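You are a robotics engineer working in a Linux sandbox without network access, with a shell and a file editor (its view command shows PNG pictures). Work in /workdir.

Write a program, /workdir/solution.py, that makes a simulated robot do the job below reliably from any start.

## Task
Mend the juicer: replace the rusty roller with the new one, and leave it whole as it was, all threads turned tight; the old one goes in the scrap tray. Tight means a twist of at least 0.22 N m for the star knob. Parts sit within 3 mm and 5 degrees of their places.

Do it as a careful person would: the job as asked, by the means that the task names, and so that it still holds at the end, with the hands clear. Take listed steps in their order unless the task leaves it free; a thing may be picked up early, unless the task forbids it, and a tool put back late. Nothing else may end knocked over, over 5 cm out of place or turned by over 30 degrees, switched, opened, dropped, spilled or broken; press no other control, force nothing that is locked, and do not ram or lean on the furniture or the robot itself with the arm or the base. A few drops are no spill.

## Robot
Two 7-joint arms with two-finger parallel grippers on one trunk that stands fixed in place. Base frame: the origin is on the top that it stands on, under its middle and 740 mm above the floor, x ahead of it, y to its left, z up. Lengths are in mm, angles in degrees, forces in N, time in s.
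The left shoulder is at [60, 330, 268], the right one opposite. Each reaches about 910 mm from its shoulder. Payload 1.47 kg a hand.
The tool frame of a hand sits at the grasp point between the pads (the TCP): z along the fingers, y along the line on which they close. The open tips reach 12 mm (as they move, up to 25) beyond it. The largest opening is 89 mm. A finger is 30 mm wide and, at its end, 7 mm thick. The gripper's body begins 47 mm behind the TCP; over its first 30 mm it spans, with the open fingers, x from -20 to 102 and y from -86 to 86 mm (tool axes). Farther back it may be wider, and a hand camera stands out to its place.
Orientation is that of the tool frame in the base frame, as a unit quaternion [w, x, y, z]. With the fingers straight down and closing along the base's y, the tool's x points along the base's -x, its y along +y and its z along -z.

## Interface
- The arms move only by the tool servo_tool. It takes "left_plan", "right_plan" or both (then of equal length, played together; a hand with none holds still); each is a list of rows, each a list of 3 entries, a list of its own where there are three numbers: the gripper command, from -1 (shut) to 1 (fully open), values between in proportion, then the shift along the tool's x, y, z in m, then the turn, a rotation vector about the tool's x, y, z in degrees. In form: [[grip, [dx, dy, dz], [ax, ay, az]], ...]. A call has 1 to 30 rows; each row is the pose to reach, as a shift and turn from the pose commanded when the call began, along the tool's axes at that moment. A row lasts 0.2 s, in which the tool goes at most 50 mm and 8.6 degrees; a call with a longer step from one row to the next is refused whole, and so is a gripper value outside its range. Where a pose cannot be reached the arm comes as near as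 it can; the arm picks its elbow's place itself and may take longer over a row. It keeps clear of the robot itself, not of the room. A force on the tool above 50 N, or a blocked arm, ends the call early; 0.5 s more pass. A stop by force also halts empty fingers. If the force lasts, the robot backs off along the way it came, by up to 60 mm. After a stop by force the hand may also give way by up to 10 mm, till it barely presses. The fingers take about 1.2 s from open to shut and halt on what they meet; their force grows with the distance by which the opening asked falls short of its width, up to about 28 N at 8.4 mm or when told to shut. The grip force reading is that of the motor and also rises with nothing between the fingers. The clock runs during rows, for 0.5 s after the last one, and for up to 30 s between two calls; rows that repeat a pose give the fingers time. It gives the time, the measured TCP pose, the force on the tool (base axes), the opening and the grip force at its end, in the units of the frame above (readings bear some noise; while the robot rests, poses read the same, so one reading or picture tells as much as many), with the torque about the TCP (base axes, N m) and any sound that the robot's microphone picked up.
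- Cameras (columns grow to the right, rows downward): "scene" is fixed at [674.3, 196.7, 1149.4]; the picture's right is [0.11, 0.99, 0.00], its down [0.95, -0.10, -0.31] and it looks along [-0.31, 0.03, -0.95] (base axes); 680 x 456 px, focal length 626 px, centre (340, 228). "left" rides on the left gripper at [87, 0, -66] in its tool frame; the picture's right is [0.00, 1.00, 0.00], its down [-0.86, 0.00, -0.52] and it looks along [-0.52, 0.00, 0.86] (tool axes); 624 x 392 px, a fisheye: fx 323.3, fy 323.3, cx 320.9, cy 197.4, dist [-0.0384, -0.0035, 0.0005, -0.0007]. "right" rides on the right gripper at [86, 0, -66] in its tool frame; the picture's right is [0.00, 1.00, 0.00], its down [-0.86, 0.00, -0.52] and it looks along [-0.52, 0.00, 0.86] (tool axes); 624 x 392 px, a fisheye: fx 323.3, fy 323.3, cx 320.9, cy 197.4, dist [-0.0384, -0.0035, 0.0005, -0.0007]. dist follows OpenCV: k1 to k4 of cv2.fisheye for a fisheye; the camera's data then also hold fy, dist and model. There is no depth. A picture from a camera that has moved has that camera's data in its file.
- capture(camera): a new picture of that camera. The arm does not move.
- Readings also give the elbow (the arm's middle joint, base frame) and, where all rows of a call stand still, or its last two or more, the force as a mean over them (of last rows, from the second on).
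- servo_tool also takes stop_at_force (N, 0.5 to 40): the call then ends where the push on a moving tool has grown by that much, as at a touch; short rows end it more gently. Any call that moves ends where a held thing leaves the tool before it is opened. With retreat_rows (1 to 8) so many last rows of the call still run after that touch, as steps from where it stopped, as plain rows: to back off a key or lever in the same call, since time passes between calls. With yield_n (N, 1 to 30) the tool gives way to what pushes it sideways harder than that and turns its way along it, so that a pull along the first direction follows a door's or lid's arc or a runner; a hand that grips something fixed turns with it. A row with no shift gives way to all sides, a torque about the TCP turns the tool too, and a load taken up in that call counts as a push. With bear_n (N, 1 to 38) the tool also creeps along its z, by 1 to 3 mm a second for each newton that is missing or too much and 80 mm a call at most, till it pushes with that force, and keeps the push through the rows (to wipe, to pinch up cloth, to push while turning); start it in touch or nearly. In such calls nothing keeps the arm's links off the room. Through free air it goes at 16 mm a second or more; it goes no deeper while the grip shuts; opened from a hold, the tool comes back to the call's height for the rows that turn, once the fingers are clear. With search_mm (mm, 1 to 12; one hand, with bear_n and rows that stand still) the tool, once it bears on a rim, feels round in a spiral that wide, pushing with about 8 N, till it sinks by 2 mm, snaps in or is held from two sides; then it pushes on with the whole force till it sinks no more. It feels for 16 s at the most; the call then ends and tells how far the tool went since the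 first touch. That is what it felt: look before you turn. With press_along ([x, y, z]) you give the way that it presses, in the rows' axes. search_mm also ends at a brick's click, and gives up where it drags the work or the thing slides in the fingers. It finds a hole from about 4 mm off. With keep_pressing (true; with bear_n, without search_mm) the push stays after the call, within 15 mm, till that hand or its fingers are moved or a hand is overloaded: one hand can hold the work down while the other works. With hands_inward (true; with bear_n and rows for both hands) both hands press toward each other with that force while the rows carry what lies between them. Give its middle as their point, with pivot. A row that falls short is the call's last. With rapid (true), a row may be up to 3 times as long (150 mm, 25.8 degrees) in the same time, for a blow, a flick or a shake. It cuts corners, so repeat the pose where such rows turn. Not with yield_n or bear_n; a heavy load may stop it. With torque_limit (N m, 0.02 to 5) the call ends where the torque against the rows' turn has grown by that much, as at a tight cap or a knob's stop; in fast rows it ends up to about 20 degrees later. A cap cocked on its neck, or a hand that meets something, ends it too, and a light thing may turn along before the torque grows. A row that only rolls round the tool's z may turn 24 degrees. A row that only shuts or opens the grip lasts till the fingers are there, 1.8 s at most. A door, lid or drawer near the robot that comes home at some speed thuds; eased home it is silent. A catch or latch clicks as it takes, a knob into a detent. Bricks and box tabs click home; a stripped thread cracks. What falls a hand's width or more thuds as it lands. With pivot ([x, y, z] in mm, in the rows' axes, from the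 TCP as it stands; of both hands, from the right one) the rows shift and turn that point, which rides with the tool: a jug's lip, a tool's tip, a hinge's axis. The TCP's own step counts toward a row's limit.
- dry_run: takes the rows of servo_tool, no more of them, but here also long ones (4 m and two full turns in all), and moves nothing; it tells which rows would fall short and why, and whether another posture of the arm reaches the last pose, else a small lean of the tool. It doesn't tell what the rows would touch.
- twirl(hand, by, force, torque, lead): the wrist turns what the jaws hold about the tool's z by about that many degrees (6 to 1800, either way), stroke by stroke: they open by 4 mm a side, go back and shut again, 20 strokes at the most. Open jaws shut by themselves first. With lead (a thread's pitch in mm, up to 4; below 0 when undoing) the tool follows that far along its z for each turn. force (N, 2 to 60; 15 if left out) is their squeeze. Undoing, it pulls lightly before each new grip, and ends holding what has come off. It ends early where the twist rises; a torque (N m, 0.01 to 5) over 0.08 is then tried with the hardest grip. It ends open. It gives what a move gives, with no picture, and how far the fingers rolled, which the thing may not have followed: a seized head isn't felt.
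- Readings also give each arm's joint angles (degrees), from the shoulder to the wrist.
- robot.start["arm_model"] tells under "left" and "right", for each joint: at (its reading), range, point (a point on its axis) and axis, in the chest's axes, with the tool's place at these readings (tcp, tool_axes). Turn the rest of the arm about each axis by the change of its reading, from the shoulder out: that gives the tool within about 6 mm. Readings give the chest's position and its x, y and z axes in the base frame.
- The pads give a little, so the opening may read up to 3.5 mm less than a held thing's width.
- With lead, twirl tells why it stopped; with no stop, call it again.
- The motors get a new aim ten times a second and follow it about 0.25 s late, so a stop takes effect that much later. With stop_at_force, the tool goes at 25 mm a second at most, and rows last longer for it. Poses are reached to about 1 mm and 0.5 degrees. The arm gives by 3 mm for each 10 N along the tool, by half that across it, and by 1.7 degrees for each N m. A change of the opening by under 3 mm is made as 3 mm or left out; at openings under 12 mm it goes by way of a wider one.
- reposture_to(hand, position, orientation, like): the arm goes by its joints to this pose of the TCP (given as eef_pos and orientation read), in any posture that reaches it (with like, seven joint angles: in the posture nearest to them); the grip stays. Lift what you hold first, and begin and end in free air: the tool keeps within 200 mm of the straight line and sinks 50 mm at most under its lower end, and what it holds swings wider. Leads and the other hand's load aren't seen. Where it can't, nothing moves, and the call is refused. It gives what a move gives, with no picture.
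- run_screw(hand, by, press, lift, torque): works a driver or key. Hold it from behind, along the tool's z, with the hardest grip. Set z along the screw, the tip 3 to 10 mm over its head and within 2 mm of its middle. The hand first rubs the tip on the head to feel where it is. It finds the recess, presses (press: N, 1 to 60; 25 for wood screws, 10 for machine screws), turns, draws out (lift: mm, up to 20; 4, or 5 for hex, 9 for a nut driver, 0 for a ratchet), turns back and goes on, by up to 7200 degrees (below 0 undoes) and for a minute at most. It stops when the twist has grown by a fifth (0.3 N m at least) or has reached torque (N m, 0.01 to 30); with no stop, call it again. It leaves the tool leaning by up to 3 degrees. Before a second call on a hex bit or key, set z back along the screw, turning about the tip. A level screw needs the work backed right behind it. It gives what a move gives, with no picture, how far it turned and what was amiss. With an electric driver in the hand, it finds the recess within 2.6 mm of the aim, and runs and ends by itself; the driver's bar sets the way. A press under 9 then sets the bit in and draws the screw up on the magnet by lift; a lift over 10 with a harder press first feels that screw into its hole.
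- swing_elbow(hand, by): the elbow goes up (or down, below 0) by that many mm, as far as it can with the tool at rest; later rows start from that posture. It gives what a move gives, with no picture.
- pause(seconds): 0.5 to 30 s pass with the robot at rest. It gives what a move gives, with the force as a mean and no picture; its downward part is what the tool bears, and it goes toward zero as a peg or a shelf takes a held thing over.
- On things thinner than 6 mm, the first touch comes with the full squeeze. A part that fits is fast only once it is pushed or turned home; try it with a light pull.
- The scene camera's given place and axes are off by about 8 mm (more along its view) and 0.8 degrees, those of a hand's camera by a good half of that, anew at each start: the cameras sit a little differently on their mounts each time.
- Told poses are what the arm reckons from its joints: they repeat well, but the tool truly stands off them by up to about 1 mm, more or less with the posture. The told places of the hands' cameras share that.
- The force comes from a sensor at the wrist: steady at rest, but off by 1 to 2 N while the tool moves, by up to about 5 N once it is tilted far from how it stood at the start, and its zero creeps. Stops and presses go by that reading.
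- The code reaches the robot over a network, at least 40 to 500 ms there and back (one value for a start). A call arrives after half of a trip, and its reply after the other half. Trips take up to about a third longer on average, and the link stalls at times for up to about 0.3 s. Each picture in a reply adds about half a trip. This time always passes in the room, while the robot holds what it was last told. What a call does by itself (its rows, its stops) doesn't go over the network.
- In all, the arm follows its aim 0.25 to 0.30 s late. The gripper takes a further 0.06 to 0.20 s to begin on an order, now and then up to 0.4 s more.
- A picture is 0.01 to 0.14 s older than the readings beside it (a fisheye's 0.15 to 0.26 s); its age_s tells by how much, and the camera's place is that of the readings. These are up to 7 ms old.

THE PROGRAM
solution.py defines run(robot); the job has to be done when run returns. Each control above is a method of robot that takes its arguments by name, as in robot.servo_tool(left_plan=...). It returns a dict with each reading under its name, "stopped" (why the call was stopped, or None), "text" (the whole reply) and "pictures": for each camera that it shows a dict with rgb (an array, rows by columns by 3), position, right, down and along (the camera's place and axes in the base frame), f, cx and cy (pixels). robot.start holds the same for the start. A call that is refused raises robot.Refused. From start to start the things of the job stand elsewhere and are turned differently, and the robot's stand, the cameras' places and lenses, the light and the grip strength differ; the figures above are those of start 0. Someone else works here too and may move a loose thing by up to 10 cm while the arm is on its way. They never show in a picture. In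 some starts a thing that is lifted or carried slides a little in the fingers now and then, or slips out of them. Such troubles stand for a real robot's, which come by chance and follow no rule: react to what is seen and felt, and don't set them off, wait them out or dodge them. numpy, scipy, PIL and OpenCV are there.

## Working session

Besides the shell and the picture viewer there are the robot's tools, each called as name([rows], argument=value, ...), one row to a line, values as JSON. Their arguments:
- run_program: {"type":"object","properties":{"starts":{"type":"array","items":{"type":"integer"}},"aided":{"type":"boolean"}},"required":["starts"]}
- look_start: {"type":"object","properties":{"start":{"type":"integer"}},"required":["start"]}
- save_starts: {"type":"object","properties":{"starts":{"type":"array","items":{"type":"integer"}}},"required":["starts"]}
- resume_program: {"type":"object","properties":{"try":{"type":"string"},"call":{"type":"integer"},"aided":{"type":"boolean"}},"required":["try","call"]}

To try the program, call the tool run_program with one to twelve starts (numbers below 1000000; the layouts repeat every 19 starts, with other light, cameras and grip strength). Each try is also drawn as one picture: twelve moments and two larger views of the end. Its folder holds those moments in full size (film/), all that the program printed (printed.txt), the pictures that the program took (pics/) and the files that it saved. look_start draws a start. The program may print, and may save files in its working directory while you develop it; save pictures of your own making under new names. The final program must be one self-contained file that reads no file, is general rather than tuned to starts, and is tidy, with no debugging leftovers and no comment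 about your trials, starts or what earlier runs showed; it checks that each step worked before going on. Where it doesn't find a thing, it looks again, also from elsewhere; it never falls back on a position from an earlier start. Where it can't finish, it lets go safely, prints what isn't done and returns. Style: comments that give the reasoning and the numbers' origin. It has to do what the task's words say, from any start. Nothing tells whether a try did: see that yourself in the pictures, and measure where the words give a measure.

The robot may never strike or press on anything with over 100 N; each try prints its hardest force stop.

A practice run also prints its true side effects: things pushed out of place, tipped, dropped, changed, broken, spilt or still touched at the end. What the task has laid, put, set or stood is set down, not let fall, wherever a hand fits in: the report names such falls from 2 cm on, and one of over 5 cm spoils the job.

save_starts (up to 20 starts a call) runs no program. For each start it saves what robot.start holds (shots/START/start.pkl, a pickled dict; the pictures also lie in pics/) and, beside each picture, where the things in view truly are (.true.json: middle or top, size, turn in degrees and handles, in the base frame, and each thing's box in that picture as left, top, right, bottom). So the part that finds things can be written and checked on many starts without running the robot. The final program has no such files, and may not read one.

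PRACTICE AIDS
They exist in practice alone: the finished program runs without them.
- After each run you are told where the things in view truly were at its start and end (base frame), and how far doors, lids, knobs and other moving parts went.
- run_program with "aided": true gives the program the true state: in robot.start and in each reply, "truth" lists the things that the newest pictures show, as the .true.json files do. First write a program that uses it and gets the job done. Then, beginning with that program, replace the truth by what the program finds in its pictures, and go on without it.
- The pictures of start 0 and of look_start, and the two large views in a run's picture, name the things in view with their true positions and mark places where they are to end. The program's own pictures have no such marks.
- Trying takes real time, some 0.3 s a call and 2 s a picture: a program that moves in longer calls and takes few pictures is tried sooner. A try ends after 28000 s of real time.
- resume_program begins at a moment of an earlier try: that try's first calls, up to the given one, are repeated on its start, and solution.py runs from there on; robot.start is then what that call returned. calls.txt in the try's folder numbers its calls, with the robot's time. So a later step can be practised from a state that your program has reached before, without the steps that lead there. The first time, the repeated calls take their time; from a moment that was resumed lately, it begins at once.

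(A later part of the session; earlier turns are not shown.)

```bash
cd /workdir && cat src/0_head.py src/b_things.py src/p_parts.py
```

```text
"""Mend the cane juicer: swap its rusty roller for the new one.

The nearer arm does the job. It unscrews the two star knobs, parks them and the
cheek plate on the bench, lays the rusty roller in the scrap tray, stands the
new one in its bush, and puts plate and knobs back in the reverse order.

Every thing is found in the pictures by fitting a model of boxes and cylinders
to its edges; the same models are the obstacles that paths keep clear of. Loose
things may be moved and held ones may slide or fall, so each is looked at again
just before it is gripped or fitted, and a step that fails is tried anew.

Lengths are in mm, angles in degrees, forces in N, torques in N m.
"""

import copy
import functools
import itertools
import math

import cv2
import numpy as np
from scipy.spatial.transform import Rotation


class Trouble(Exception):
    """A step did not work out."""


class Stuck(Trouble):
    """No grasp can be had on a part where it lies."""

    def __init__(self, part):
        super().__init__(f"the {part.name} is out of reach")
        self.part = part


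class Lost(Trouble):
    """The thing that was held has left the fingers."""




# ---------------------------------------------------------------------------
# The things, as measured in calibrated pictures and by touch
# ---------------------------------------------------------------------------

# The juicer's frame lies on the bench midway between the studs, x along the
# machine and y away from the label. Edges of the paint "unsure" aren't fitted.
STUDS = ((-84.0, 0.0), (84.0, 0.0))
BUSHES = ((23.5, -13.6), (-23.5, -13.6), (0.0, 27.1))
BED_TOP, ROLLER_SEAT, PLATE_SEAT, KNOB_SEAT, STUD_TOP = 43.0, 82.0, 123.0, 131.0, 143.0

BED = [box((-100, 100), (-43, 56), (35, BED_TOP), "green"),
       box((-110, -60), (-49.5, 62.5), (0, 35), "brown"),
       box((60, 110), (-49.5, 62.5), (0, 35), "brown")]
BED += [post(x, y, 10.5, (BED_TOP, BED_TOP + 0.1), "brass") for x, y in BUSHES]
BED += [post(x, y, 7, (BED_TOP, BED_TOP + 0.2), "unsure") for x, y in BUSHES]
FITTINGS = [box((-60, 60), (-43, 56), (0, 35), "unsure"), box((-134, 134), (-5, 18), (0, 3), "unsure")]
FITTINGS += [post(x, y, 9, (BED_TOP, PLATE_SEAT), "unsure") for x, y in STUDS]
FITTINGS += [post(x, y, 4, (PLATE_SEAT, STUD_TOP), "unsure") for x, y in STUDS]

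# The plate's frame is on its underside, between the stud holes.
HANDLE_Y, PLATE_WIDTH = 6.5, 99.0
BITE = 20.0  # how far the fingers' tips may reach in from a long edge, well short of the handle
PLATE = [box((-100, 100), (-43, 56), (0, 8), "green"),
         box((-33, 33), (HANDLE_Y - 6.5, HANDLE_Y + 6.5), (32, 43), "black"),
         box((-31.5, -22.5), (HANDLE_Y - 5.5, HANDLE_Y + 5.5), (8, 32), "black"),
         box((22.5, 31.5), (HANDLE_Y - 5.5, HANDLE_Y + 5.5), (8, 32), "black")]
PLATE_MARKS = [box((-45.2, 45.2), (-40.7, -27.4), (8, 8.1), "paper")]
PLATE_MARKS += [post(x, y, 10.5, (8, 8.1), "brass") for x, y in BUSHES]
PLATE_MARKS += [post(x, y, 7, (8, 8.2), "unsure") for x, y in BUSHES]

# The knob's frame is under its sleeve, KNOB_GRIP below the TCP of a hand that
# turns it. Its thread is six turns of 1 mm.
KNOB_GRIP, THREAD = 30.0, 6.0
KNOB = [post(0, 0, 17.5, (14.5, 27), "black"), post(0, 0, 9, (0, 14.5), "brass")]
STAR = [post(0, 0, 15.4, (14.5, 26.6), "black"), KNOB[1]]
STAR += [post(*10.3 * level(angle)[:2], 7.1, (14.5, 25.9), "black") for angle in range(30, 360, 60)]

PIN = 23.0  # how far a roller's pins stand out of its body
OVER_PINS = 160.0  # lifted so far, a roller clears its neighbours even after a slide of 30 mm in the fingers


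def roller(side="unsure", ends="unsure"):
    """A roller about its middle, z along its axis."""
    return [post(0, 0, 22, (-39, 39), side), post(0, 0, 6, (-62, 62), side),
            post(0, 0, 21.9, (-39.1, 39.1), ends)]


TRAY = [box((-90, 90), (-55, 55), (0, 4), "blue")]
TRAY += [box((x - 1.5, x + 1.5), (-55, 55), (0, 36), "blue") for x in (-88.5, 88.5)]
TRAY += [box((-90, 90), (y - 1.5, y + 1.5), (0, 36), "blue") for y in (-53.5, 53.5)]

# The block with a hole, in which a roller can stand.
BLOCK_TOP = 26.0
BLOCK = [box((-30, 30), (-30, 30), (0, BLOCK_TOP), "brown"), post(0, 0, 8, (26, 26.1), "hole"),
         box((-54, 54), (-11, 11), (0, 3), "unsure")]

# The leaflet's frame is the middle of its front edge; it leans back over its foot.
LEAFLET = [box((-210, 210), (0, 297), (-2, 0), "paper").placed(Frame(axes=turn((1, 0, 0), 63))),
           box((-210, 210), (2, 193), (0, 2), "unsure"), box((-210, 210), (135, 193), (0, 200), "unsure")]

# Heights from which to look for a fallen thing: on the block, the bed, the plate, the pins.
FLOORS = (22.0, BED_TOP, 80.0, 110.0, KNOB_SEAT, STUD_TOP + 2)

# The mast between the two arms, in the base frame.
MAST = [post(0, 0, 50, (0, 92), "unsure"), box((-125, 73), (-28, 28), (90, 106), "unsure"),
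        rod((-8, 0, 100), (-190, 0, 800), 24, "unsure")]

# The juicer is screwed to its bench, so the walls, the canes that are racked on one
# and the wall shelf with its brackets have their places in the juicer's frame.
BENCH = ((-700, 700), (-325, 535))
ROOM = [box(*BENCH, (-40, 0), "wood"),
        box((-1000, 1500), (550, 700), (-100, 1500), "unsure"),
        box((-1000, -875), (-1000, 700), (-100, 1500), "unsure"),
        box((-875, -780), (-1000, -270), (-100, 1500), "unsure"),
        box((-470, 440), (410, 550), (670, 715), "unsure"),
        box((-365, -325), (410, 550), (570, 715), "unsure"),
        box((300, 340), (410, 550), (570, 715), "unsure")]


# ---------------------------------------------------------------------------
# The parts: how each is found, and how it may be gripped
# ---------------------------------------------------------------------------

class Part:
    """A thing with its pose on the bench or, while it is held, its pose in the tool's frame (grip)."""

    colour, size, height = "", (), 0.0  # the patch that the search looks for
    sure = 0.3  # the share of its edges that a fit must find; a fit to bare bench gets under 0.2
    slack = (15, 10)  # how far a guess may be off, in mm and degrees
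    foot, middle = 0.0, 0.0  # heights on its own axis
    handled = False  # what is handled may fall, and come to rest anyhow
    rough = False  # whether it is gripped just anyhow, to get it out of a tight corner

    def __init__(self, name, model):
        self.name, self.model = name, model
        self.home = self.pose = self.grip = self.last_seen = None

    @property
    def standing(self):
        return self.pose is not None and self.pose.R[2, 2] > 0.98

    def near_home(self, height):
        """Within the task's 3 mm and 5 degrees of its place in the juicer, or up to height mm above that."""
        if self.pose is None or self.home is None:
            return False
        x, y, z = self.pose.p - self.home.p
        return math.hypot(x, y) < 3 and -3 < z < height and self.pose.R[2, 2] > math.cos(math.radians(5))

    @property
    def in_place(self):
        return self.near_home(3)

    def lose(self, where):
        self.pose, self.last_seen = None, where

    def looks(self):
        """The model whose edges are fitted."""
        return self.model

    def guesses(self, find, tumbled):
        """Rough poses, given a function that finds patches; if tumbled, also those after a fall."""
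        return find(self.colour, self.size, self.height)

    def fit(self, views, pose, scenery, free=False):
        """Fits its place and its turn on the bench; if free, also its height and its lean."""
        axis, (shift, swivel) = pose.R[:, 2], self.slack
        frame = upright(pose((0, 0, self.middle)), pose.yaw if abs(axis[2]) > 0.98 else bearing(axis))
        slack = (shift, shift, 15 * free, 15 * (free or abs(axis[2]) < 0.05), 15 * free, swivel)
        moved, share = fit(views, placed(self.looks(), frame.inverse() * pose), frame, slack, scenery)
        pose = moved * frame.inverse() * pose
        if self.handled and self.colour in ("black", "rust") and len(views) > 1:
            # Any dark corner offers edges to a dark thing. Where it truly is, over half of it has its colour.
            share *= ramp(coverage(views, placed(self.looks(), pose), scenery), 0.05, 0.4)
        if free:
            # A thing at rest neither floats nor sinks into another; the balls are good to some mm.
            balls = covering_balls(placed(self.model, pose))
            share *= -18 < clearance(scenery, balls[:, :3], balls[:, 3]).min() < 8
        return pose, share

    def swivel(self, before):
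        """How far it has turned on the bench, where that matters to the grip."""
        if abs(self.pose.R[2, 2]) > 0.95:
            return 0.0
        return wrap(2 * (bearing(self.pose.R[:, 2]) - bearing(before.R[:, 2]))) / 2

    def taken(self, grip):
        """Its frame as it is reckoned with in the hand."""
        return grip

    def fills(self, opening):
        """The pads give by up to 3.5 mm."""
        return self.width - 4.5 < opening < self.width + 2


class Tray(Part):
    colour, size, height = "blue", (180, 110), 20.0

    def holds(self, part):
        if part.pose is None:
            return False
        x, y, z = np.abs(self.pose.local(part.pose.p))
        return x < 70 and y < 40 and z < 32


class Block(Part):
    colour, size, height = "brown", (60, 60), BLOCK_TOP
    sure = 0.4


class Leaflet(Part):
    colour, size, height = "grey", (420, 50), 20.0
    slack = (30, 6)

    def guesses(self, find, tumbled):
        return [frame * upright((0, 0, 0), flip) for frame in super().guesses(find, tumbled)[:2] for flip in (0, 180)]


class Knob(Part):
    colour, size, height = "black", (34,), 22.0
    sure, slack, middle, handled = 0.34, (8, 15), 20.75, True
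    width, opening, rise = 34.0, 48.0, 55.0  # rise: how far above its grasp the hand is clear of it
    play = 4.5  # how far off its height may be felt when it is seated
    footprint = [(0, 0, 20)]  # discs (x, y, radius) that cover it on the bench
    leans = (0, 90, -90)  # how it may be set down, the best first
    righting = 3  # so many of its first grasps, when it lies, serve to stand it up

    @property
    def in_place(self):
        """On its stud, screwed down or not."""
        return self.near_home(THREAD + 4)

    def looks(self):
        return STAR

    def guesses(self, find, tumbled):
        """On its sleeve; or on its head or the head's rim, and then the brass sleeve gives it away."""
        poses = super().guesses(find, tumbled)
        for frame in find("brass", (17,), 21)[:2] if tumbled else []:
            poses.append(pointing(frame.p + 27 * UP, -UP))
            poses += [pointing(frame.p + 17 * UP - 7 * level(angle), level(angle)) for angle in range(0, 360, 45)]
        return poses

    def fit(self, views, pose, scenery, free=False):
        """The star repeats every 60 degrees, and a fit draws it in from 15."""
        fits = [super().fit(views, pose, scenery, free)]
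        if fits[0][1] > 0.1:
            for spin in (20, 40):
                fits.append(super().fit(views, fits[0][0] * upright((0, 0, 0), spin), scenery, free))
        return max(fits, key=lambda found: found[1])

    def fills(self, opening):
        """Roughly taken, it may be held by anything from its sleeve to its diagonal."""
        return 13 < opening < 41 if self.rough else super().fills(opening)

    def rough_grasps(self, arm):
        """Any way round, and with ever less of the pads, down to 4 mm from their edges."""
        middle = self.pose((0, 0, 18))
        middle[2] = lowest(placed(self.model, self.pose)) + 18
        return [stance(middle - hand_pose((0, 0, 0), heading, tilt)((x, 0, z)), heading, tilt)
                for x, z in ((0, 13), (0, 18), (7, 18), (-7, 18), (11, 20), (-11, 20))
                for tilt in (0, -12, 12, -22, 22, -33, 33, 45) for heading in arm.headings(middle, 9)]

    def grasps(self, arm):
        """Always across the head. Near the bench the hand can tilt from -40 to 58 degrees, which
        is enough to give a fallen knob a quarter turn; failing that, it is only moved."""
        head, axis = self.pose((0, 0, self.middle)), self.pose.R[:, 2]
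        if self.in_place:
            ways = itertools.product(arm.headings(head), [0])
        elif abs(axis[2]) > 0.95:
            tilts = (0, 20, -20, 35, -35, 50) if self.standing else (54, -37, 0)
            ways = [(heading, tilt) for tilt in tilts for heading in arm.headings(head)]
        else:
            ways = [(bearing(-axis), 54), (bearing(-axis), 50), (bearing(axis), -37)]
            ways += [(bearing(axis) + side, tilt) for tilt in (0, 25, -25, 45, -37) for side in (0, 180)]
        # An upright hand covers the head with its pads, whose tips stay 6 mm above the knob's foot.
        floor = lowest(placed(self.model, self.pose))
        return [pinch(head, heading, tilt, 17 if tilt else KNOB_GRIP - self.middle, floor) for heading, tilt in ways]


class Plate(Part):
    colour, size, height = "green", (200, 99), 8.0
    sure, handled = 0.45, True
    rise, play = 55.0, 3.0
    footprint = [(x, HANDLE_Y, 58) for x in (-55, 0, 55)]
    leans, righting = (0,), 8

    @property
    def width(self):
        """That of its handle; roughly taken, it is held by its two faces."""
        return 8.0 if self.rough else 13.0

    @property
    def opening(self):
        return 48.0 if self.rough else 36.0

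    def looks(self):
        return PLATE + PLATE_MARKS

    def guesses(self, find, tumbled):
        """Flat; or overturned, when it rests on its handle and a long edge at a slope of 39 degrees."""
        frames = super().guesses(find, tumbled)[:2]
        for frame in find(self.colour, (200, 80), 37)[:2] if tumbled else []:
            frames += [frame * Frame(37.4 * UP, turn((1, 0, 0), roll)) for roll in (141, -141)]
        return [frame * upright((0, 0, 0), flip) * Frame((0, -HANDLE_Y, 0)) for frame in frames for flip in (0, 180)]

    def swivel(self, before):
        return wrap(self.pose.yaw - before.yaw)

    def long_edges(self):
        """Their middles, the lower one first."""
        return sorted(self.pose([(0, HANDLE_Y + side * PLATE_WIDTH / 2, 4) for side in (-1, 1)]), key=lambda p: p[2])

    def rough_grasps(self, arm):
        """Where it slopes by over 30 degrees, the upright fingers straddle its raised edge."""
        low, high = self.long_edges()
        slope = unit(high - low)
        if slope[2] < 0.5:
            return []
        middle = high - 0.55 * BITE / slope[2] * slope
        return [stance((*middle[:2], high[2] + 24 - BITE), self.pose.yaw + side) for side in (0, 180)]

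    def grasps(self, arm):
        """The pads cover the handle's bar, and their tips pass 4 mm above the rollers' pins."""
        sides = sorted((0, 180), key=lambda side: abs(wrap(self.home.yaw + side - arm.outward(self.home.p))))
        bar, slope = self.pose((0, HANDLE_Y, 37.5)), math.degrees(math.asin(self.pose.R[2, 0]))
        return [pinch(bar, self.pose.yaw + side, tilt + (-slope if side else slope), 11.5)
                for tilt in (0, 15, -15, 30) for side in sides if self.pose.R[2, 2] > 0]


class Roller(Part):
    """Both of its ends are alike, so its frame's z is kept pointing upward, or toward the wrist."""

    slack, foot, handled, rusty = (10, 12), -62.0, True, False
    play, leans, righting = 8.0, (90, -90), 10
    footprint = [(0, 0, 62)]

    @property
    def width(self):
        return 81.0 if self.rough else 44.0

    @property
    def opening(self):
        """Wide round a roller that a touch would tip off its pin."""
        return 89.0 if self.rough else 55.0 if not self.standing else 57.0 if self.in_place else 72.0

    @property
    def rise(self):
        return 50.0 if self.pose is not None and self.pose.R[2, 2] < 0.5 else 80.0

    @property
    def colour(self):
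        return "rust" if self.rusty else "grey"

    @property
    def sure(self):
        """Any step may pass for an edge of polished steel, so more of them are asked for."""
        return 0.3 if self.rusty else 0.5

    def looks(self):
        return roller("rust", "rust") if self.rusty else roller("mirror", "steel")

    def guesses(self, find, tumbled):
        """Standing on a pin, lying, or leaning on something with one end."""
        poses = [frame.shifted(62 * UP) for frame in find(self.colour, (44,), 101)[:2]]
        for frame in find(self.colour, (78, 44), 32)[:2]:
            poses.append(pointing(frame.p + 22 * UP, frame.R[:, 0]))
            poses += [pointing(frame.p + 40 * UP, side * frame.R[:, 0] + 0.7 * UP) for side in (-1, 1) if tumbled]
        return poses

    def fit(self, views, pose, scenery, free=False):
        pose, share = super().fit(views, pose, scenery, free or 0.3 < pose.R[2, 2] < 0.9 and len(views) > 1)
        return (pose if pose.R[2, 2] >= 0 else pose * HALF_TURN), share

    def taken(self, grip):
        """Gripped across the body, it turns till it lies flat against the pads."""
        grip = grip if grip.R[2, 2] < 0 else grip * HALF_TURN
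        skew = 0.0 if self.rough else math.degrees(math.asin(grip.R[1, 2]))
        return Frame(grip.p, turn(unit(np.cross((0, 1, 0), grip.R[:, 2])), skew) @ grip.R)

    def rough_grasps(self, arm):
        """One that has rolled up against something leaves room for the fingers only at its end faces.

        The tips stay 2 mm off the pins even after the 4 mm that they advance as they shut.
        """
        axis = self.pose.R[:, 2]
        return [pinch(self.pose.p, bearing(axis) + side, tilt, 12 + 4 + 6 + 2)
                for tilt in (0, 15, -15, 30, -30, 45) for side in (90, -90) if axis[2] < 0.15]

    def grasps(self, arm):
        """Across the body. A standing roller is held high, so that it hangs; a lying one at its middle,
        and the new one so that a quarter turn of the hand will stand it up."""
        middle, axis = self.pose.p, self.pose.R[:, 2]
        if self.in_place:
            ways = itertools.product((0, -10, 10, -20, 20), self.ring_headings(arm))
        else:
            ways = itertools.product((0, -12, 12, -24, 24, -36, 36), arm.headings(middle))
        if self.standing:
            # Held off the pads' middle, it leaves the fingers more room on one side.
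            return [pinch(middle + 21 * UP + aside * level(heading), heading, tilt, 12)
                    for tilt, heading in ways for aside in ((-4, 4) if tilt else (0,))]
        # In a tight place it is taken a little askew, off its middle, and with less of the pads.
        tilts, floor = (52, 58, 45, 35, -37, -25, 25, -12, 12, 0), lowest(placed(self.model, self.pose))
        return [pinch(middle + along * axis, bearing(axis) + side + skew, tilt, 17 if skew else 12, floor)
                for skew in (0, 7, -7, 18, -18) for along in ((20, 0, -15) if axis[2] > 0.3 else (0, 18, -18))
                for tilt in (tilts[::-1] if self.rusty else tilts) for side in (0, 180)]

    def ring_headings(self, arm):
        """Between its two neighbours the fingers fit only when they close along the ring of rollers."""
        return sorted((self.home.yaw, self.home.yaw + 180), key=lambda h: abs(wrap(h - arm.outward(self.home.p))))
```

```bash
cd /workdir && cat src/r_bench.py; sed -n 1,330p src/t_job.py
```

```text
# ---------------------------------------------------------------------------
# The bench: what stands where
# ---------------------------------------------------------------------------

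class Bench:
    """Finds the things, keeps track of them, and takes the pictures for it."""

    def __init__(self, robot):
        self.robot, self.arms = robot, [Arm(robot, hand) for hand in ("left", "right")]
        self.arm, self.idle = self.arms
        self.main = None  # the arm that does the job; the other one only helps it out
        self.juicer, self.held, self.views = None, None, []
        self.felt = []  # what was touched where bare bench was expected
        self.knobs = [Knob("star knob", KNOB) for _ in STUDS]
        self.plate = Plate("cheek plate", PLATE)
        self.rollers = [Roller("roller", roller()) for _ in BUSHES]
        self.old, self.new = None, Roller("new roller", roller())
        self.tray, self.leaflet = Tray("scrap tray", TRAY), Leaflet("leaflet", LEAFLET)
        self.block = Block("block", BLOCK)

    def solids(self, *without, seen=False):
        """All that is known to stand there; if seen, as a camera sees it."""
        return self.scenery(*without, seen=seen) + self.idle.solids() + (self.arm.column() if seen else [])

    def scenery(self, *without, seen=False):
        """The same without the arms."""
        if self.juicer is None:
            # Till the juicer is found, nothing on the bench is taken to be over 270 mm high.
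            return MAST + [box((0, 1000), (-1000, 1000), (0, 270), "unsure")]
        solids = MAST + self.felt + placed(ROOM + ([] if self.juicer in without else BED + FITTINGS), self.juicer)
        for part in [*self.knobs, self.plate, *self.rollers, self.new, self.tray, self.leaflet, self.block]:
            if part.pose is not None and part not in without:
                solids += placed(part.looks() if seen and part is self.plate else part.model, part.pose)
        return solids

    def things(self, *without):
        """All that stands there but the bench itself."""
        return [solid for solid in self.solids(*without) if solid.paint != "wood"]

    def look(self):
        arm = self.arm
        picture = self.robot.capture(camera=arm.hand)["pictures"][arm.hand]
        load = [Solid(solid.frame, solid.half + 2, solid.is_round, "hand") for solid in arm.load]
        return View(picture, arm.mount, placed(finger_solids(arm.opening) + load, arm.pose))

    def look_down_on(self, point, heights, turns, count):
        """Up to count views of a point, from these heights and turns off the wrist's mid-range."""
        arm, views, used = self.arm, [], set()
        outward = arm.outward(point)
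        # An upright hand can't come nearer than 200 mm to its shoulder's axis.
        reach = np.linalg.norm((point - arm.foot)[:2])
        for back, height, by in itertools.product((0, 70, 140), heights, turns):
            over = arm.foot + max(reach - back, 215) * level(outward) + height * UP
            goal = stance(over + 25 * level(outward + by), outward + by)
            if len(views) < (min(count, 2) if back else count) and by not in used and arm.travel(goal, self.solids()):
                used.add(by)
                views.append(self.look())
        return views

    def area(self, point=None, within=170):
        """The bench, or the part of it round a point."""
        if point is None:
            return self.juicer, (-560, 560), BENCH[1]
        return Frame(point * (1, 1, 0)), (-within, within), (-within, within)

    def locate(self, part, views, area=None):
        """Fits the part where it was last seen, and wherever else these views suggest.

        It takes several views to tell how a fallen thing lies, and on what.
        """
        scenery, tumbled = self.solids(part, seen=True), part.handled and len(views) > 1
        area = area or self.area(part.pose and part.pose.p)

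        def guesses(floors):
            return part.guesses(lambda *patch: search(views, *patch, area, scenery, floors=floors), tumbled)

        poses = [pose for pose in (part.pose, part.home if tumbled else None) if pose]
        fits = [part.fit(views, pose, scenery) for pose in poses + ([] if part.in_place else guesses([0.0]))]
        fits.sort(key=lambda found: -found[1])
        if tumbled:
            # A free fit always finds a few more edges, so it has to be clearly better.
            poses = [pose for pose, _ in fits[:3]] + ([] if part.in_place else guesses(FLOORS))
            fits += [(pose, 0.85 * share) for pose, share in (part.fit(views, pose, scenery, True) for pose in poses)]
        pose, share = max(fits, key=lambda found: found[1], default=(None, 0))
        dbg("locate", part.name, len(views), len(fits), sorted([round(float(f[1]), 2) for f in fits])[::-1][:5], pose and (self.juicer.local(pose.p), self.juicer.R.T @ pose.R[:, 2], round(wrap(pose.yaw - self.juicer.yaw), 1)), part.pose and pose and np.linalg.norm(part.pose.p - pose.p).round(1), dbg_err(self, part, pose))
        if share >= part.sure:
            part.pose = pose
        return share >= part.sure

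    def inspect(self, part):
        """A closer look from up to three sides."""
        heights = [part.pose.p[2] + by for by in (160, 220, 290)]
        views = self.look_down_on(part.pose.p, heights, (-70, 0, 70, -120, 120), 3)
        return len(views) > 1 and self.locate(part, views)

    def seek(self, part):
        """Looks for a part from ever new places, those nearest to where it was last seen first."""
        last = self.juicer.p if part.last_seen is None else part.last_seen
        spots = [self.juicer((x, y, 0)) for x in range(-450, 451, 180) for y in (-200, 0, 200, 400)]
        spots = [last] + sorted(spots, key=lambda spot: np.linalg.norm((spot - last)[:2]))
        views = []
        for spot in spots:
            part.pose = None
            fresh = self.look_down_on(spot, (300, 350), (-50, 50, 0), 2 if spot is last else 1)
            views = (views + fresh)[-3:]
            if fresh and self.locate(part, views, self.area()) and (not part.handled or self.inspect(part)):
                return
        part.pose = None
        raise Trouble(f"the {part.name} was not found")

    def spot_juicer(self, views):
        """The juicer's place to a few cm, by its green plate; its handle and label tell the front."""
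        model = BED + FITTINGS + placed(PLATE + PLATE_MARKS, Frame(PLATE_SEAT * UP))
        model += [solid for x, y in STUDS for solid in placed(KNOB, Frame((x, y, KNOB_SEAT)))]
        model += [solid for x, y in BUSHES for solid in placed(roller(), Frame((x, y, ROLLER_SEAT)))]
        bench = [box((-2000, 2000), (-2000, 2000), (-40, 0), "wood")]
        patches = search(views, "green", (200, 99), KNOB_SEAT, (Frame(), (0, 900), (-800, 800)), bench)
        # Where an arm hides some of the plate, its patch is a poor guess; a fit draws it in from 20 mm and 10 degrees.
        nudges = [(0, 0, 0)] + [(x, y, by) for by in (0, -18, 18) for x, y in ((-35, 0), (35, 0), (0, -25), (0, 25))]
        best, shares = [], [0.0]
        for (x, y, by), patch in itertools.product(nudges, patches):
            for flip in (0, 180):
                guess = patch * upright((x, y, 0), by + flip) * Frame((0, -HANDLE_Y, 0))
                fits = [fit([view], model, guess, (30, 30, 0, 0, 0, 10), bench, (16, 12, 8, 5, 3, 2)) for view in views]
                if sum(share for _, share in fits) > sum(shares):
                    best, shares = fits, [share for _, share in fits]
            if np.mean(shares) > 0.55:
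                break
        if max(shares) < 0.5:
            return None
        # The hands' cameras are told more truly than the scene's, which comes first.
        return best[np.argmax([0.6 * shares[0], *shares[1:]])][0]

    def find_juicer(self):
        pictures = self.robot.start["pictures"]
        views = [View(pictures["scene"])]
        views += [View(pictures[arm.hand], None, placed(finger_solids(arm.opening), arm.pose)) for arm in self.arms]
        lookouts = itertools.product((15, 75, -45), (self.arms, self.arms[::-1]))
        while (pose := self.spot_juicer(views)) is None:
            angle, (self.arm, self.idle) = next(lookouts, (None, self.arms))
            if angle is None:
                raise Trouble("the juicer was not found")
            # Till the walls are known, the hands keep low and to the space in front of the robot's middle.
            inward = -np.sign(self.arm.foot[1])
            goal = stance(self.arm.foot + 270 * level(inward * 45) + 330 * UP, inward * angle)
            if self.arm.travel(goal, self.solids()):
                views = [View(self.robot.capture(camera="scene")["pictures"]["scene"]), self.look()]
        self.arm, self.idle = sorted(self.arms, key=lambda arm: np.linalg.norm(arm.foot - pose.p))
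        self.main = self.arm
        self.settle(pose)
        # The walls' places hang on this pose, so it is bettered before the other arm is moved near them.
        self.arm.unwind(self.solids())
        self.settle(self.spot_juicer(views[:1] + self.look_down_on(pose.p, (330, 380), (45, -45, 0), 2)) or pose)

    def settle(self, pose):
        """Sets the juicer's pose, and with it those of the parts in it."""
        self.juicer = pose
        homes = [upright((x, y, KNOB_SEAT)) for x, y in STUDS] + [Frame(PLATE_SEAT * UP)]
        middle = np.mean(BUSHES, 0)
        homes += [upright((x, y, ROLLER_SEAT), bearing((x, y) - middle)) for x, y in BUSHES]
        for part, home in zip([*self.knobs, self.plate, *self.rollers], homes):
            part.home = part.pose = pose * home

    def change_arms(self):
        self.arm, self.idle = self.idle, self.arm

    def hand_over(self, point):
        """Folds the arm away from a point, and goes on with the other one."""
        arm, inward = self.arm, -np.sign(self.arm.foot[1])
        if arm is self.main or np.linalg.norm((arm.pose.p - point)[:2]) < 580:
            # The main arm has room along the bench's front; the other may have a wall on its outer side.
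            angles = range(-90, 1, 15) if arm is self.main else range(-15, 61, 15)
            spots = [stance(arm.foot + reach * level(inward * angle) + 330 * UP, inward * (angle - 30))
                     for reach in (200, 240, 280, 330, 400) for angle in angles]
            spots.sort(key=lambda spot: -np.linalg.norm(spot[:2] - point[:2]))
            obstacles, arm.jaws = self.solids(), 0.0
            arm.unwind(obstacles)
            for spot in spots:
                if arm.gaps([spot], obstacles)[0] > 45 and arm.travel(spot, obstacles):
                    break
        self.change_arms()

    def calibrate(self, views, model, pose, slack, scenery):
        """Fits a thing's pose together with the camera's seat on its mount."""
        found = fit(views, model, pose, slack, scenery, (24, 16, 12, 8, 5, 3, 2, 2), calibrate=True)
        if found[1] > 0.4:
            self.arm.mount = views[0].told.inverse() * views[0].camera
        return found

    def survey(self):
        """Views from all round fix the juicer, the camera's seat on its mount and all else."""
        self.find_juicer()
        self.change_arms()
        self.hand_over(self.juicer.p)
        arm, juicer = self.arm, self.juicer
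        outward = arm.outward(juicer.p)
        # 300 mm up, the fingers clear the leaflet, whose place isn't known yet.
        goals = [stance(juicer.p + 50 * level(outward + by) + 300 * UP, outward + by) for by in (-110, -35, 35, 110)]
        goals = goals[::-1] if wrap(arm.at[3] - outward) > 0 else goals
        goals += [stance(juicer.p + 30 * level(juicer.yaw + side) + 230 * UP, juicer.yaw + side) for side in (0, 180)]
        goals += [stance(point, arm.outward(point)) for point in juicer([(-200, 0, 300), (200, 0, 300)])]
        self.views = [self.look() for goal in goals if arm.travel(goal, self.solids())]
        inside = [*self.knobs, self.plate, *self.rollers]
        model = BED + FITTINGS + [solid for part in inside for solid in placed(
            part.looks() if part is self.plate else part.model, juicer.inverse() * part.pose)]
        pose, share = self.calibrate(self.views, model, juicer, (20, 20, 0, 0, 0, 3),
                                     self.solids(juicer, *inside, seen=True))
        if len(self.views) < 4 or share < 0.4:
            raise Trouble("the juicer could not be measured")
        self.settle(pose)
        dbg("juicer", pose.p, pose.yaw, share, len(self.views), arm.mount.p, turn_vector(arm.mount.R), "coarse off", pose.local(juicer.p))
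        self.old = max(self.rollers, key=self.rustiness)
        self.old.name, self.old.rusty = "rusty roller", True
        dbg("rust", [round(self.rustiness(r), 2) for r in self.rollers])
        for part in (self.leaflet, self.tray, self.new, self.block):
            if not self.locate(part, self.views, self.area()):
                self.seek(part)

    def rustiness(self, part):
        """How red the roller's upper pin is, where the survey's views show it."""
        point, reds = part.pose((0, 0, 60)), []
        for view in self.views:
            pixel, apart = view.project(point)[None], np.linalg.norm(point - view.camera.p)
            # The point is on the pin's axis, so the pin's own surface is up to 9 mm nearer.
            if view.holds(pixel)[0] and view.cast(pixel, self.solids())[1][0] > apart - 9:
                reds.append(sample(view.tones, pixel[None])[0, 0, 0])
        return float(np.median(reds)) if reds else 0.0

    def bare(self, points, views):
        """For each point on the bench, whether the views show plain wood there."""
        scenery, wood, other = self.solids(seen=True), 0, 0
        for view in views:
            pixels = view.project(points)
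            shown = view.holds(pixels) & (view.cast(pixels, scenery)[0] == "wood")
            shades = sample(view.balanced, pixels[None])[0]
            strange = sum(likeness(shades, colour) for colour in ("grey", "green", "blue", "brown")) > 0.5
            wood, other = wood + (shown & ~strange), other + (shown & strange)
        return wood > other


# ---------------------------------------------------------------------------
# Handling: taking a part, and leaving it somewhere
# ---------------------------------------------------------------------------

class Handling(Bench):
    botched = ()  # the grasps that have failed since something was last picked up

    def reach_for(self, part, suits=None, rough=False):
        """Brings the open hand round a part; False if no grasp will do."""
        arm, part.rough = self.arm, rough
        for attempt in range(6):
            if part.pose is None:
                self.seek(part)
            arm.jaws = part.opening
            grasps = part.rough_grasps(arm) if rough else part.grasps(arm)
            grasps.sort(key=lambda grasp: sum(alike(grasp, other) for other in self.botched))
            grasp = arm.go_above(grasps, part.rise, self.solids(), part.opening, suits)
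< truncated lines 260-300 >
...e there is most room.
            ways = [arm.at + (*15 * level(angle)[:2], 2, 0, 0) for angle in range(0, 360, 30)]
            arm.feel(ways[arm.gaps(ways, self.things()).argmax()], 10.0)
        self.lift(OVER_PINS if seated and isinstance(part, Roller) else 40)
        self.botched = ()

    def draw_upright(self, plate):
        """Pinched by its raised edge and drawn up over the other, the plate turns till it hangs between the pads."""
        arm, (low, high), x = self.arm, plate.long_edges(), level(plate.pose.yaw)
        arm.feel(stance((*low[:2], arm.at[2] + low[2] + PLATE_WIDTH - high[2] + 8), arm.at[3]), 25.0)
        arm.grip(0.0)
        y = np.sign(plate.pose.R[2, 1]) * UP
        middle = arm.pose((0, 0, 24 - BITE + PLATE_WIDTH / 2))
        plate.pose = Frame(middle, np.column_stack([x, y, np.cross(x, y)])) * Frame((0, -HANDLE_Y, 0))

    def lay_over(self, plate):
        """Stands the hanging plate on its lower edge, and lets it down onto its underside.

        It leans on one pad, like a ladder on a wall, as that pad moves away. From 55 degrees on,
        where the handle would meet the other finger, it tips over by itself.
        """
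        arm, obstacles, leans = self.arm, self.solids(), np.radians((0, 25, 40, 55))
        for spot, side in itertools.product(itertools.islice(self.free_spots(plate), 25), (0, 180)):
            way = -(hand_pose((0, 0, 0), spot.yaw + side) * plate.grip).R[:, 2]
            foot = spot((0, HANDLE_Y, 24 - BITE)) - PLATE_WIDTH / 2 * way
            # With the fingers 40 mm apart, the pad is 16 mm ahead of where it held the plate.
            path = [stance(foot + max(along - 16, 0) * way + up * UP, spot.yaw + side)
                    for along, up in zip(PLATE_WIDTH * np.sin(leans), PLATE_WIDTH * np.cos(leans))]
            if arm.gaps(path, obstacles, 40, []).min() > 5 and arm.travel(raised(path[0], 45), obstacles, path):
                break
        else:
            raise Trouble("there is no room to turn the cheek plate over")
        if not arm.feel(raised(path[0], -20), 4.0, 40.0):
            raise Trouble("the cheek plate did not come to rest on the bench")
        dbg("on edge", arm.pose.p - path[0][:3])
        self.held, arm.load = None, []
        plate.lose(spot.p)
        arm.grip(40.0)
        arm.play(blend([arm.near(path[0]), *path[1:]], 5.0, 3.0), stop_at_force=15)
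        self.lift(plate.rise)
        self.seek(plate)

    def take(self, part):
        """With a proper grasp if there is room for one, else anyhow, else with the other arm's help."""
        if self.held is not part:
            if not (self.reach_for(part) or self.reach_for(part, rough=True)
                    or self.fetch(part) and self.reach_for(part)):
                raise Stuck(part)
            self.pick_up(part)

    def fetch(self, part):
        """Has the other arm bring a part out from where this one can't get at it, as by its own foot."""
        def has_room(rough):
            part.rough = rough
            grasps = [grasp for grasp in (part.rough_grasps if rough else part.grasps)(helper) if helper.spans([grasp])]
            return grasps and helper.gaps(grasps, obstacles, part.opening).max() >= ROOM_TO_GRIP

        helper, obstacles = self.idle, self.scenery() + self.arm.column()
        if helper is self.main or not (has_room(False) or has_room(True)):
            return False
        self.hand_over(part.pose.p)
        helper.unwind(self.solids())
        views = self.look_down_on(part.pose.p, (180, 240, 300), (-70, 0, 70, -120, 120), 3)
        if not views:
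            raise Stuck(part)
        self.calibrate(views, part.looks(), part.pose, (3, 3, 3, 0, 0, 0), self.solids(part, seen=True))
        self.move_into_open(part)
        self.hand_over(self.juicer.p)
        return True

    def move_into_open(self, part):
        """Lays a part where it can be taken better."""
        self.take(part)
        self.put_down()

    def hold(self, part):
        """Notes that the part now rides with the hand, centred between the pads."""
        grip = part.taken(self.arm.pose.inverse() * part.pose)
        self.held, part.pose, self.arm.load_width = part, None, self.arm.opening
        self.set_grip(grip.shifted((0, -grip((0, HANDLE_Y * (part is self.plate), part.middle))[1], 0)))
        dbg("grip", part.name, part.grip.p, part.grip.R[:, 2])
        dbg_held(self)  # DEV

    def set_grip(self, grip):
        self.held.grip, self.arm.load = grip, placed(self.held.model, grip)

    def check_grip(self):
        """Measures how the thing sits in the fingers now.

        Its weight may have pulled it down between the pads. One view can hardly tell that from a
        slide sideways or a turn, so these are believed only where they fit clearly better.
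        """
        arm, part = self.arm, self.held
        self.robot.tag = "held"  # DEV
        view = self.look()
        self.robot.tag = ""  # DEV
        view.fingers = placed(finger_solids(arm.opening), arm.pose)
        pose, frame = arm.pose * part.grip, upright(arm.pose((0, 0, 12)), heading_of(arm.pose))
        model, scenery = placed(part.looks(), frame.inverse() * pose), self.solids(seen=True)

        def fitted(sink):
            sunk, turned = (fit([view], model, frame.shifted(-sink * UP), slack, scenery, (16, 12, 8, 5, 3, 2))
                            for slack in ((0, 0, 8, 0, 0, 0), (3, 0.5, 8, 0.5, 5, 1)))
            dbg("in hand", part.name, frame.local(sunk[0].p), round(sunk[1], 2), "|", frame.local(turned[0].p), turn_vector(frame.R.T @ turned[0].R), round(turned[1], 2))
            return turned if turned[1] > sunk[1] + 0.2 else sunk

        moved, share = fitted(0)
        if share < 0.65:
            # A fit draws it in from about 5 mm, but it can slide by the pads' whole 30 mm and still be held.
            further = max(map(fitted, (-9, 9, 18, 27)), key=lambda found: found[1])
            moved, share = further if further[1] > share + 0.1 else (moved, share)
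        if share > part.sure:
            self.set_grip(arm.pose.inverse() * moved * frame.inverse() * pose)
        dbg_held(self)  # DEV

    def let_go(self, pose):
        """Opens by 6 mm a side and rises clear; the part should then have this pose."""
        arm, part = self.arm, self.held
        part.pose, self.held, arm.load = pose, None, []
        arm.grip(part.width + 13)
        self.lift(part.rise)

    def lift(self, by):
        """Straight up; 18 N is over three times the heaviest part's weight."""
        if self.arm.feel(raised(self.arm.at, by), 18.0):
            raise Trouble("something caught on the way up")

    @staticmethod
    def resting(part, grip, place, heading, lean=0):
        """The stance in which a held part stands with its foot at this place, or lies on it."""
        tilt = wrap(lean - slant(grip))
        pose = hand_pose((0, 0, 0), heading, tilt) * grip
        under = pose((0, 0, part.foot))
        if lean:
            under = (*pose((0, 0, part.middle))[:2], lowest(placed(part.model, pose)))
        return stance(place - under, heading, tilt)

    def plate_heading(self, yaw):
        """The heading that gives the held plate this yaw."""
        plate = self.plate
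        return yaw - (pose_of(self.resting(plate, plate.grip, np.zeros(3), 0.0)) * plate.grip).yaw

    def free_spots(self, part):
        """Frames on the bench with room for the part, near the juicer but not crowded, the best first."""
        arm = self.arm
        things = self.things(part) + arm.column()
        if part is not self.plate and self.plate.in_place:
            # The plate is the hardest to find room for, so its spot is kept free.
            for spot in itertools.islice(self.free_spots(self.plate), 1):
                things += placed(PLATE, spot)
        # The hand will need room round the new roller and the block.
        things += [post(*other.pose.p[:2], 75, (0, 100), "unsure") for other in (self.new, self.block)
                   if other.pose is not None and other is not part]
        grid = self.juicer([(x, y, 0) for x in range(-440, 441, 20) for y in range(-240, 361, 20)])
        reach, own = (np.linalg.norm((grid - foot)[:, :2], axis=1) for foot in (self.main.foot, arm.foot))
        # An upright hand works from 215 to 600 mm off its shoulder's axis; a tilted one needs the middle of that.
        best_reach = 370 if isinstance(part, Roller) else np.clip(reach, 260, 480)
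        # A knob belongs beyond its own end of the juicer, so that it isn't carried along the gap under the bed.
        near = self.juicer.p + 2 * ((part.home or self.juicer).p - self.juicer.p)
        cost = np.linalg.norm((grid - near)[:, :2], axis=1) + 3 * np.abs(reach - best_reach)
        discs, spots = np.array(part.footprint, float), []
        for yaw in (0, 45, -45, 90, -90) if part is self.plate else (0,):
            centres = grid[:, None] + upright((0, 0, 0), self.juicer.yaw + yaw)(discs * (1, 1, 0))
            room = np.min([clearance(things, centres + z * UP, discs[:, 2]) for z in (10, 60, 110, 250)], (0, 2))
            room = np.minimum(room, (self.juicer.local(centres)[..., 1] - discs[:, 2]).min(1) - BENCH[1][0] - 30)
            spots += [(cost[i] + 4 * max(70 - room[i], 0) + abs(yaw), i, yaw)
                      for i in np.flatnonzero((room > 15) & (reach > 215) & (reach < 600) & (own < 640))]
        # Only spots that the survey's pictures show as plain wood are offered, and those 45 mm apart.
        ring = np.array([(0.0, 0.0, 0.0)] + [0.7 * level(angle) for angle in range(0, 360, 60)])
        outline, offered = np.vstack([(x, y, 0) + radius * ring for x, y, radius in discs]), []
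        for _, i, yaw in sorted(spots):
            if all(np.linalg.norm(grid[i] - place) > 45 or yaw != other for place, other in offered):
                offered.append((grid[i], yaw))
                spot = upright(grid[i], self.juicer.yaw + yaw)
                if self.bare(spot(outline), self.views).mean() > 0.8:
                    yield spot

    def parking_stances(self, leans):
        """Ways to leave the held part on the bench."""
        arm, part = self.arm, self.held
        for lean, spot in itertools.product(leans, itertools.islice(self.free_spots(part), 25)):
            if part is self.plate:
                headings = [self.plate_heading(spot.yaw)]
            elif lean or abs(slant(part.grip)) > 25:
                # Across the arm's reach, a tilted hand can come from either side.
                headings = [arm.outward(spot.p) + by for by in (90, -90, 45, -45, 0)]
            else:
                headings = arm.headings(spot.p, 45)
            for heading in headings:
                goal = self.resting(part, part.grip, spot.p, heading, lean)
                # A knob that is held by the pads' corners has to drop its last few mm.
                drop = max(0.0, 3 - arm.gaps([goal], placed(ROOM[:1], self.juicer), part.width, [])[0])
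                if drop < 9:
                    yield raised(goal, drop)

    def park(self):
        """Sets the held part down on a free piece of the bench: upright, else lying, else as it is held."""
        arm, part = self.arm, self.held

        def leads_on(goal, joints):
            """What is left lying should lie so that the next grip can stand it up."""
            left = copy.copy(part)
            left.pose = pose_of(goal) * part.grip
            return left.standing or any(arm.approaches(
                left.grasps(arm)[:part.righting], part.rise, self.solids(), left.opening, [],
                start=raised(goal, 45), joints=joints))

        if part is self.plate and part.rough:
            return self.lay_over(part)
        proper = [] if part.rough else list(self.parking_stances(part.leans))
        anyhow = self.parking_stances([slant(part.grip) + tilt for tilt in (0, 25, -25)])
        for stances, suits in ((proper, leads_on), (proper, None), (anyhow, None)):
            goal = arm.go_above(stances, 45, self.solids(), part.width + 13, suits)
            if goal is not None:
                break
        else:
            raise Trouble(f"there is no room to put the {part.name} down")
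        # It may have sunk in the fingers by a centimetre or more.
        height = arm.touch_down(goal, 4.0, 20.0)
        dbg("parked", part.name, height, goal[3:])
        if not -8 < height < 20:
            self.felt.append(post(*arm.pose.p[:2], 25, (0, np.clip(height, 1, 25)), "unsure"))
            raise Trouble(f"the {part.name} did not come to rest on the bench")
        pose = pose_of(arm.at) * part.grip
        pose = pose.shifted(-lowest(placed(part.model, pose)) * UP)
        self.let_go(upright(pose.p * (1, 1, 0), pose.yaw) if pose.R[2, 2] > 0.98 else pose)
        if not (self.locate(part, [self.look()]) if part.standing else self.inspect(part)):
            part.lose(pose.p)

    def insert(self, seat, headings, rise, lead):
        """Lowers the held part till its foot is at the seat; False if the hand can't get there.

        It enters its hole over the last lead mm. On the rim it would stop by that much too high.
        """
        arm, part = self.arm, self.held
        goals = [self.resting(part, part.grip, seat, heading) for heading in headings]
        goal = None if part.rough else arm.go_above(goals, rise, self.solids(), part.width + 13)
        if goal is None:
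            return False
        for height in (rise, lead + 8):
            if height < rise and arm.feel(raised(goal, height), 5.0):
                raise Trouble(f"the {part.name} met something above its place")
            self.check_grip()
            heading = self.plate_heading(part.home.yaw) if part is self.plate else goal[3]
            goal = self.resting(part, part.grip, seat, heading)
        arm.feel(raised(goal, lead + 3), 5.0)
        # 7 N is more than the 5 N that a roller or the plate weighs, so the seat has taken it over.
        height = arm.touch_down(goal, 7.0, lead + 3)
        dbg("depth", height, arm.pose.p - goal[:3])
        # The hand's give and a slide in the fingers explain 2.4 mm; higher up, it may be sitting on a chamfer.
        if height > 2.4:
            arm.call(arm.rows([arm.aim] * 3), arm.aim, bear_n=12, search_mm=5)
            height = arm.touch_down(raised(arm.at, goal[2] - arm.at[2]), 7.0, lead)
            dbg("searched", height, arm.pose.p - goal[:3])
        if abs(height) > part.play:
            raise Trouble(f"the {part.name} did not go into its place")
        return True

    def stand_in_block(self):
        """Leaves the held roller upright in the block's hole, if the hand can."""
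        part = self.held
        if not self.insert(self.hole, self.arm.headings(self.hole), 50, PIN):
            return False
        self.let_go(upright(self.hole - part.foot * UP))
        return True

    @property
    def hole(self):
        return self.block.pose((0, 0, BLOCK_TOP - PIN))

    def put_down(self):
```

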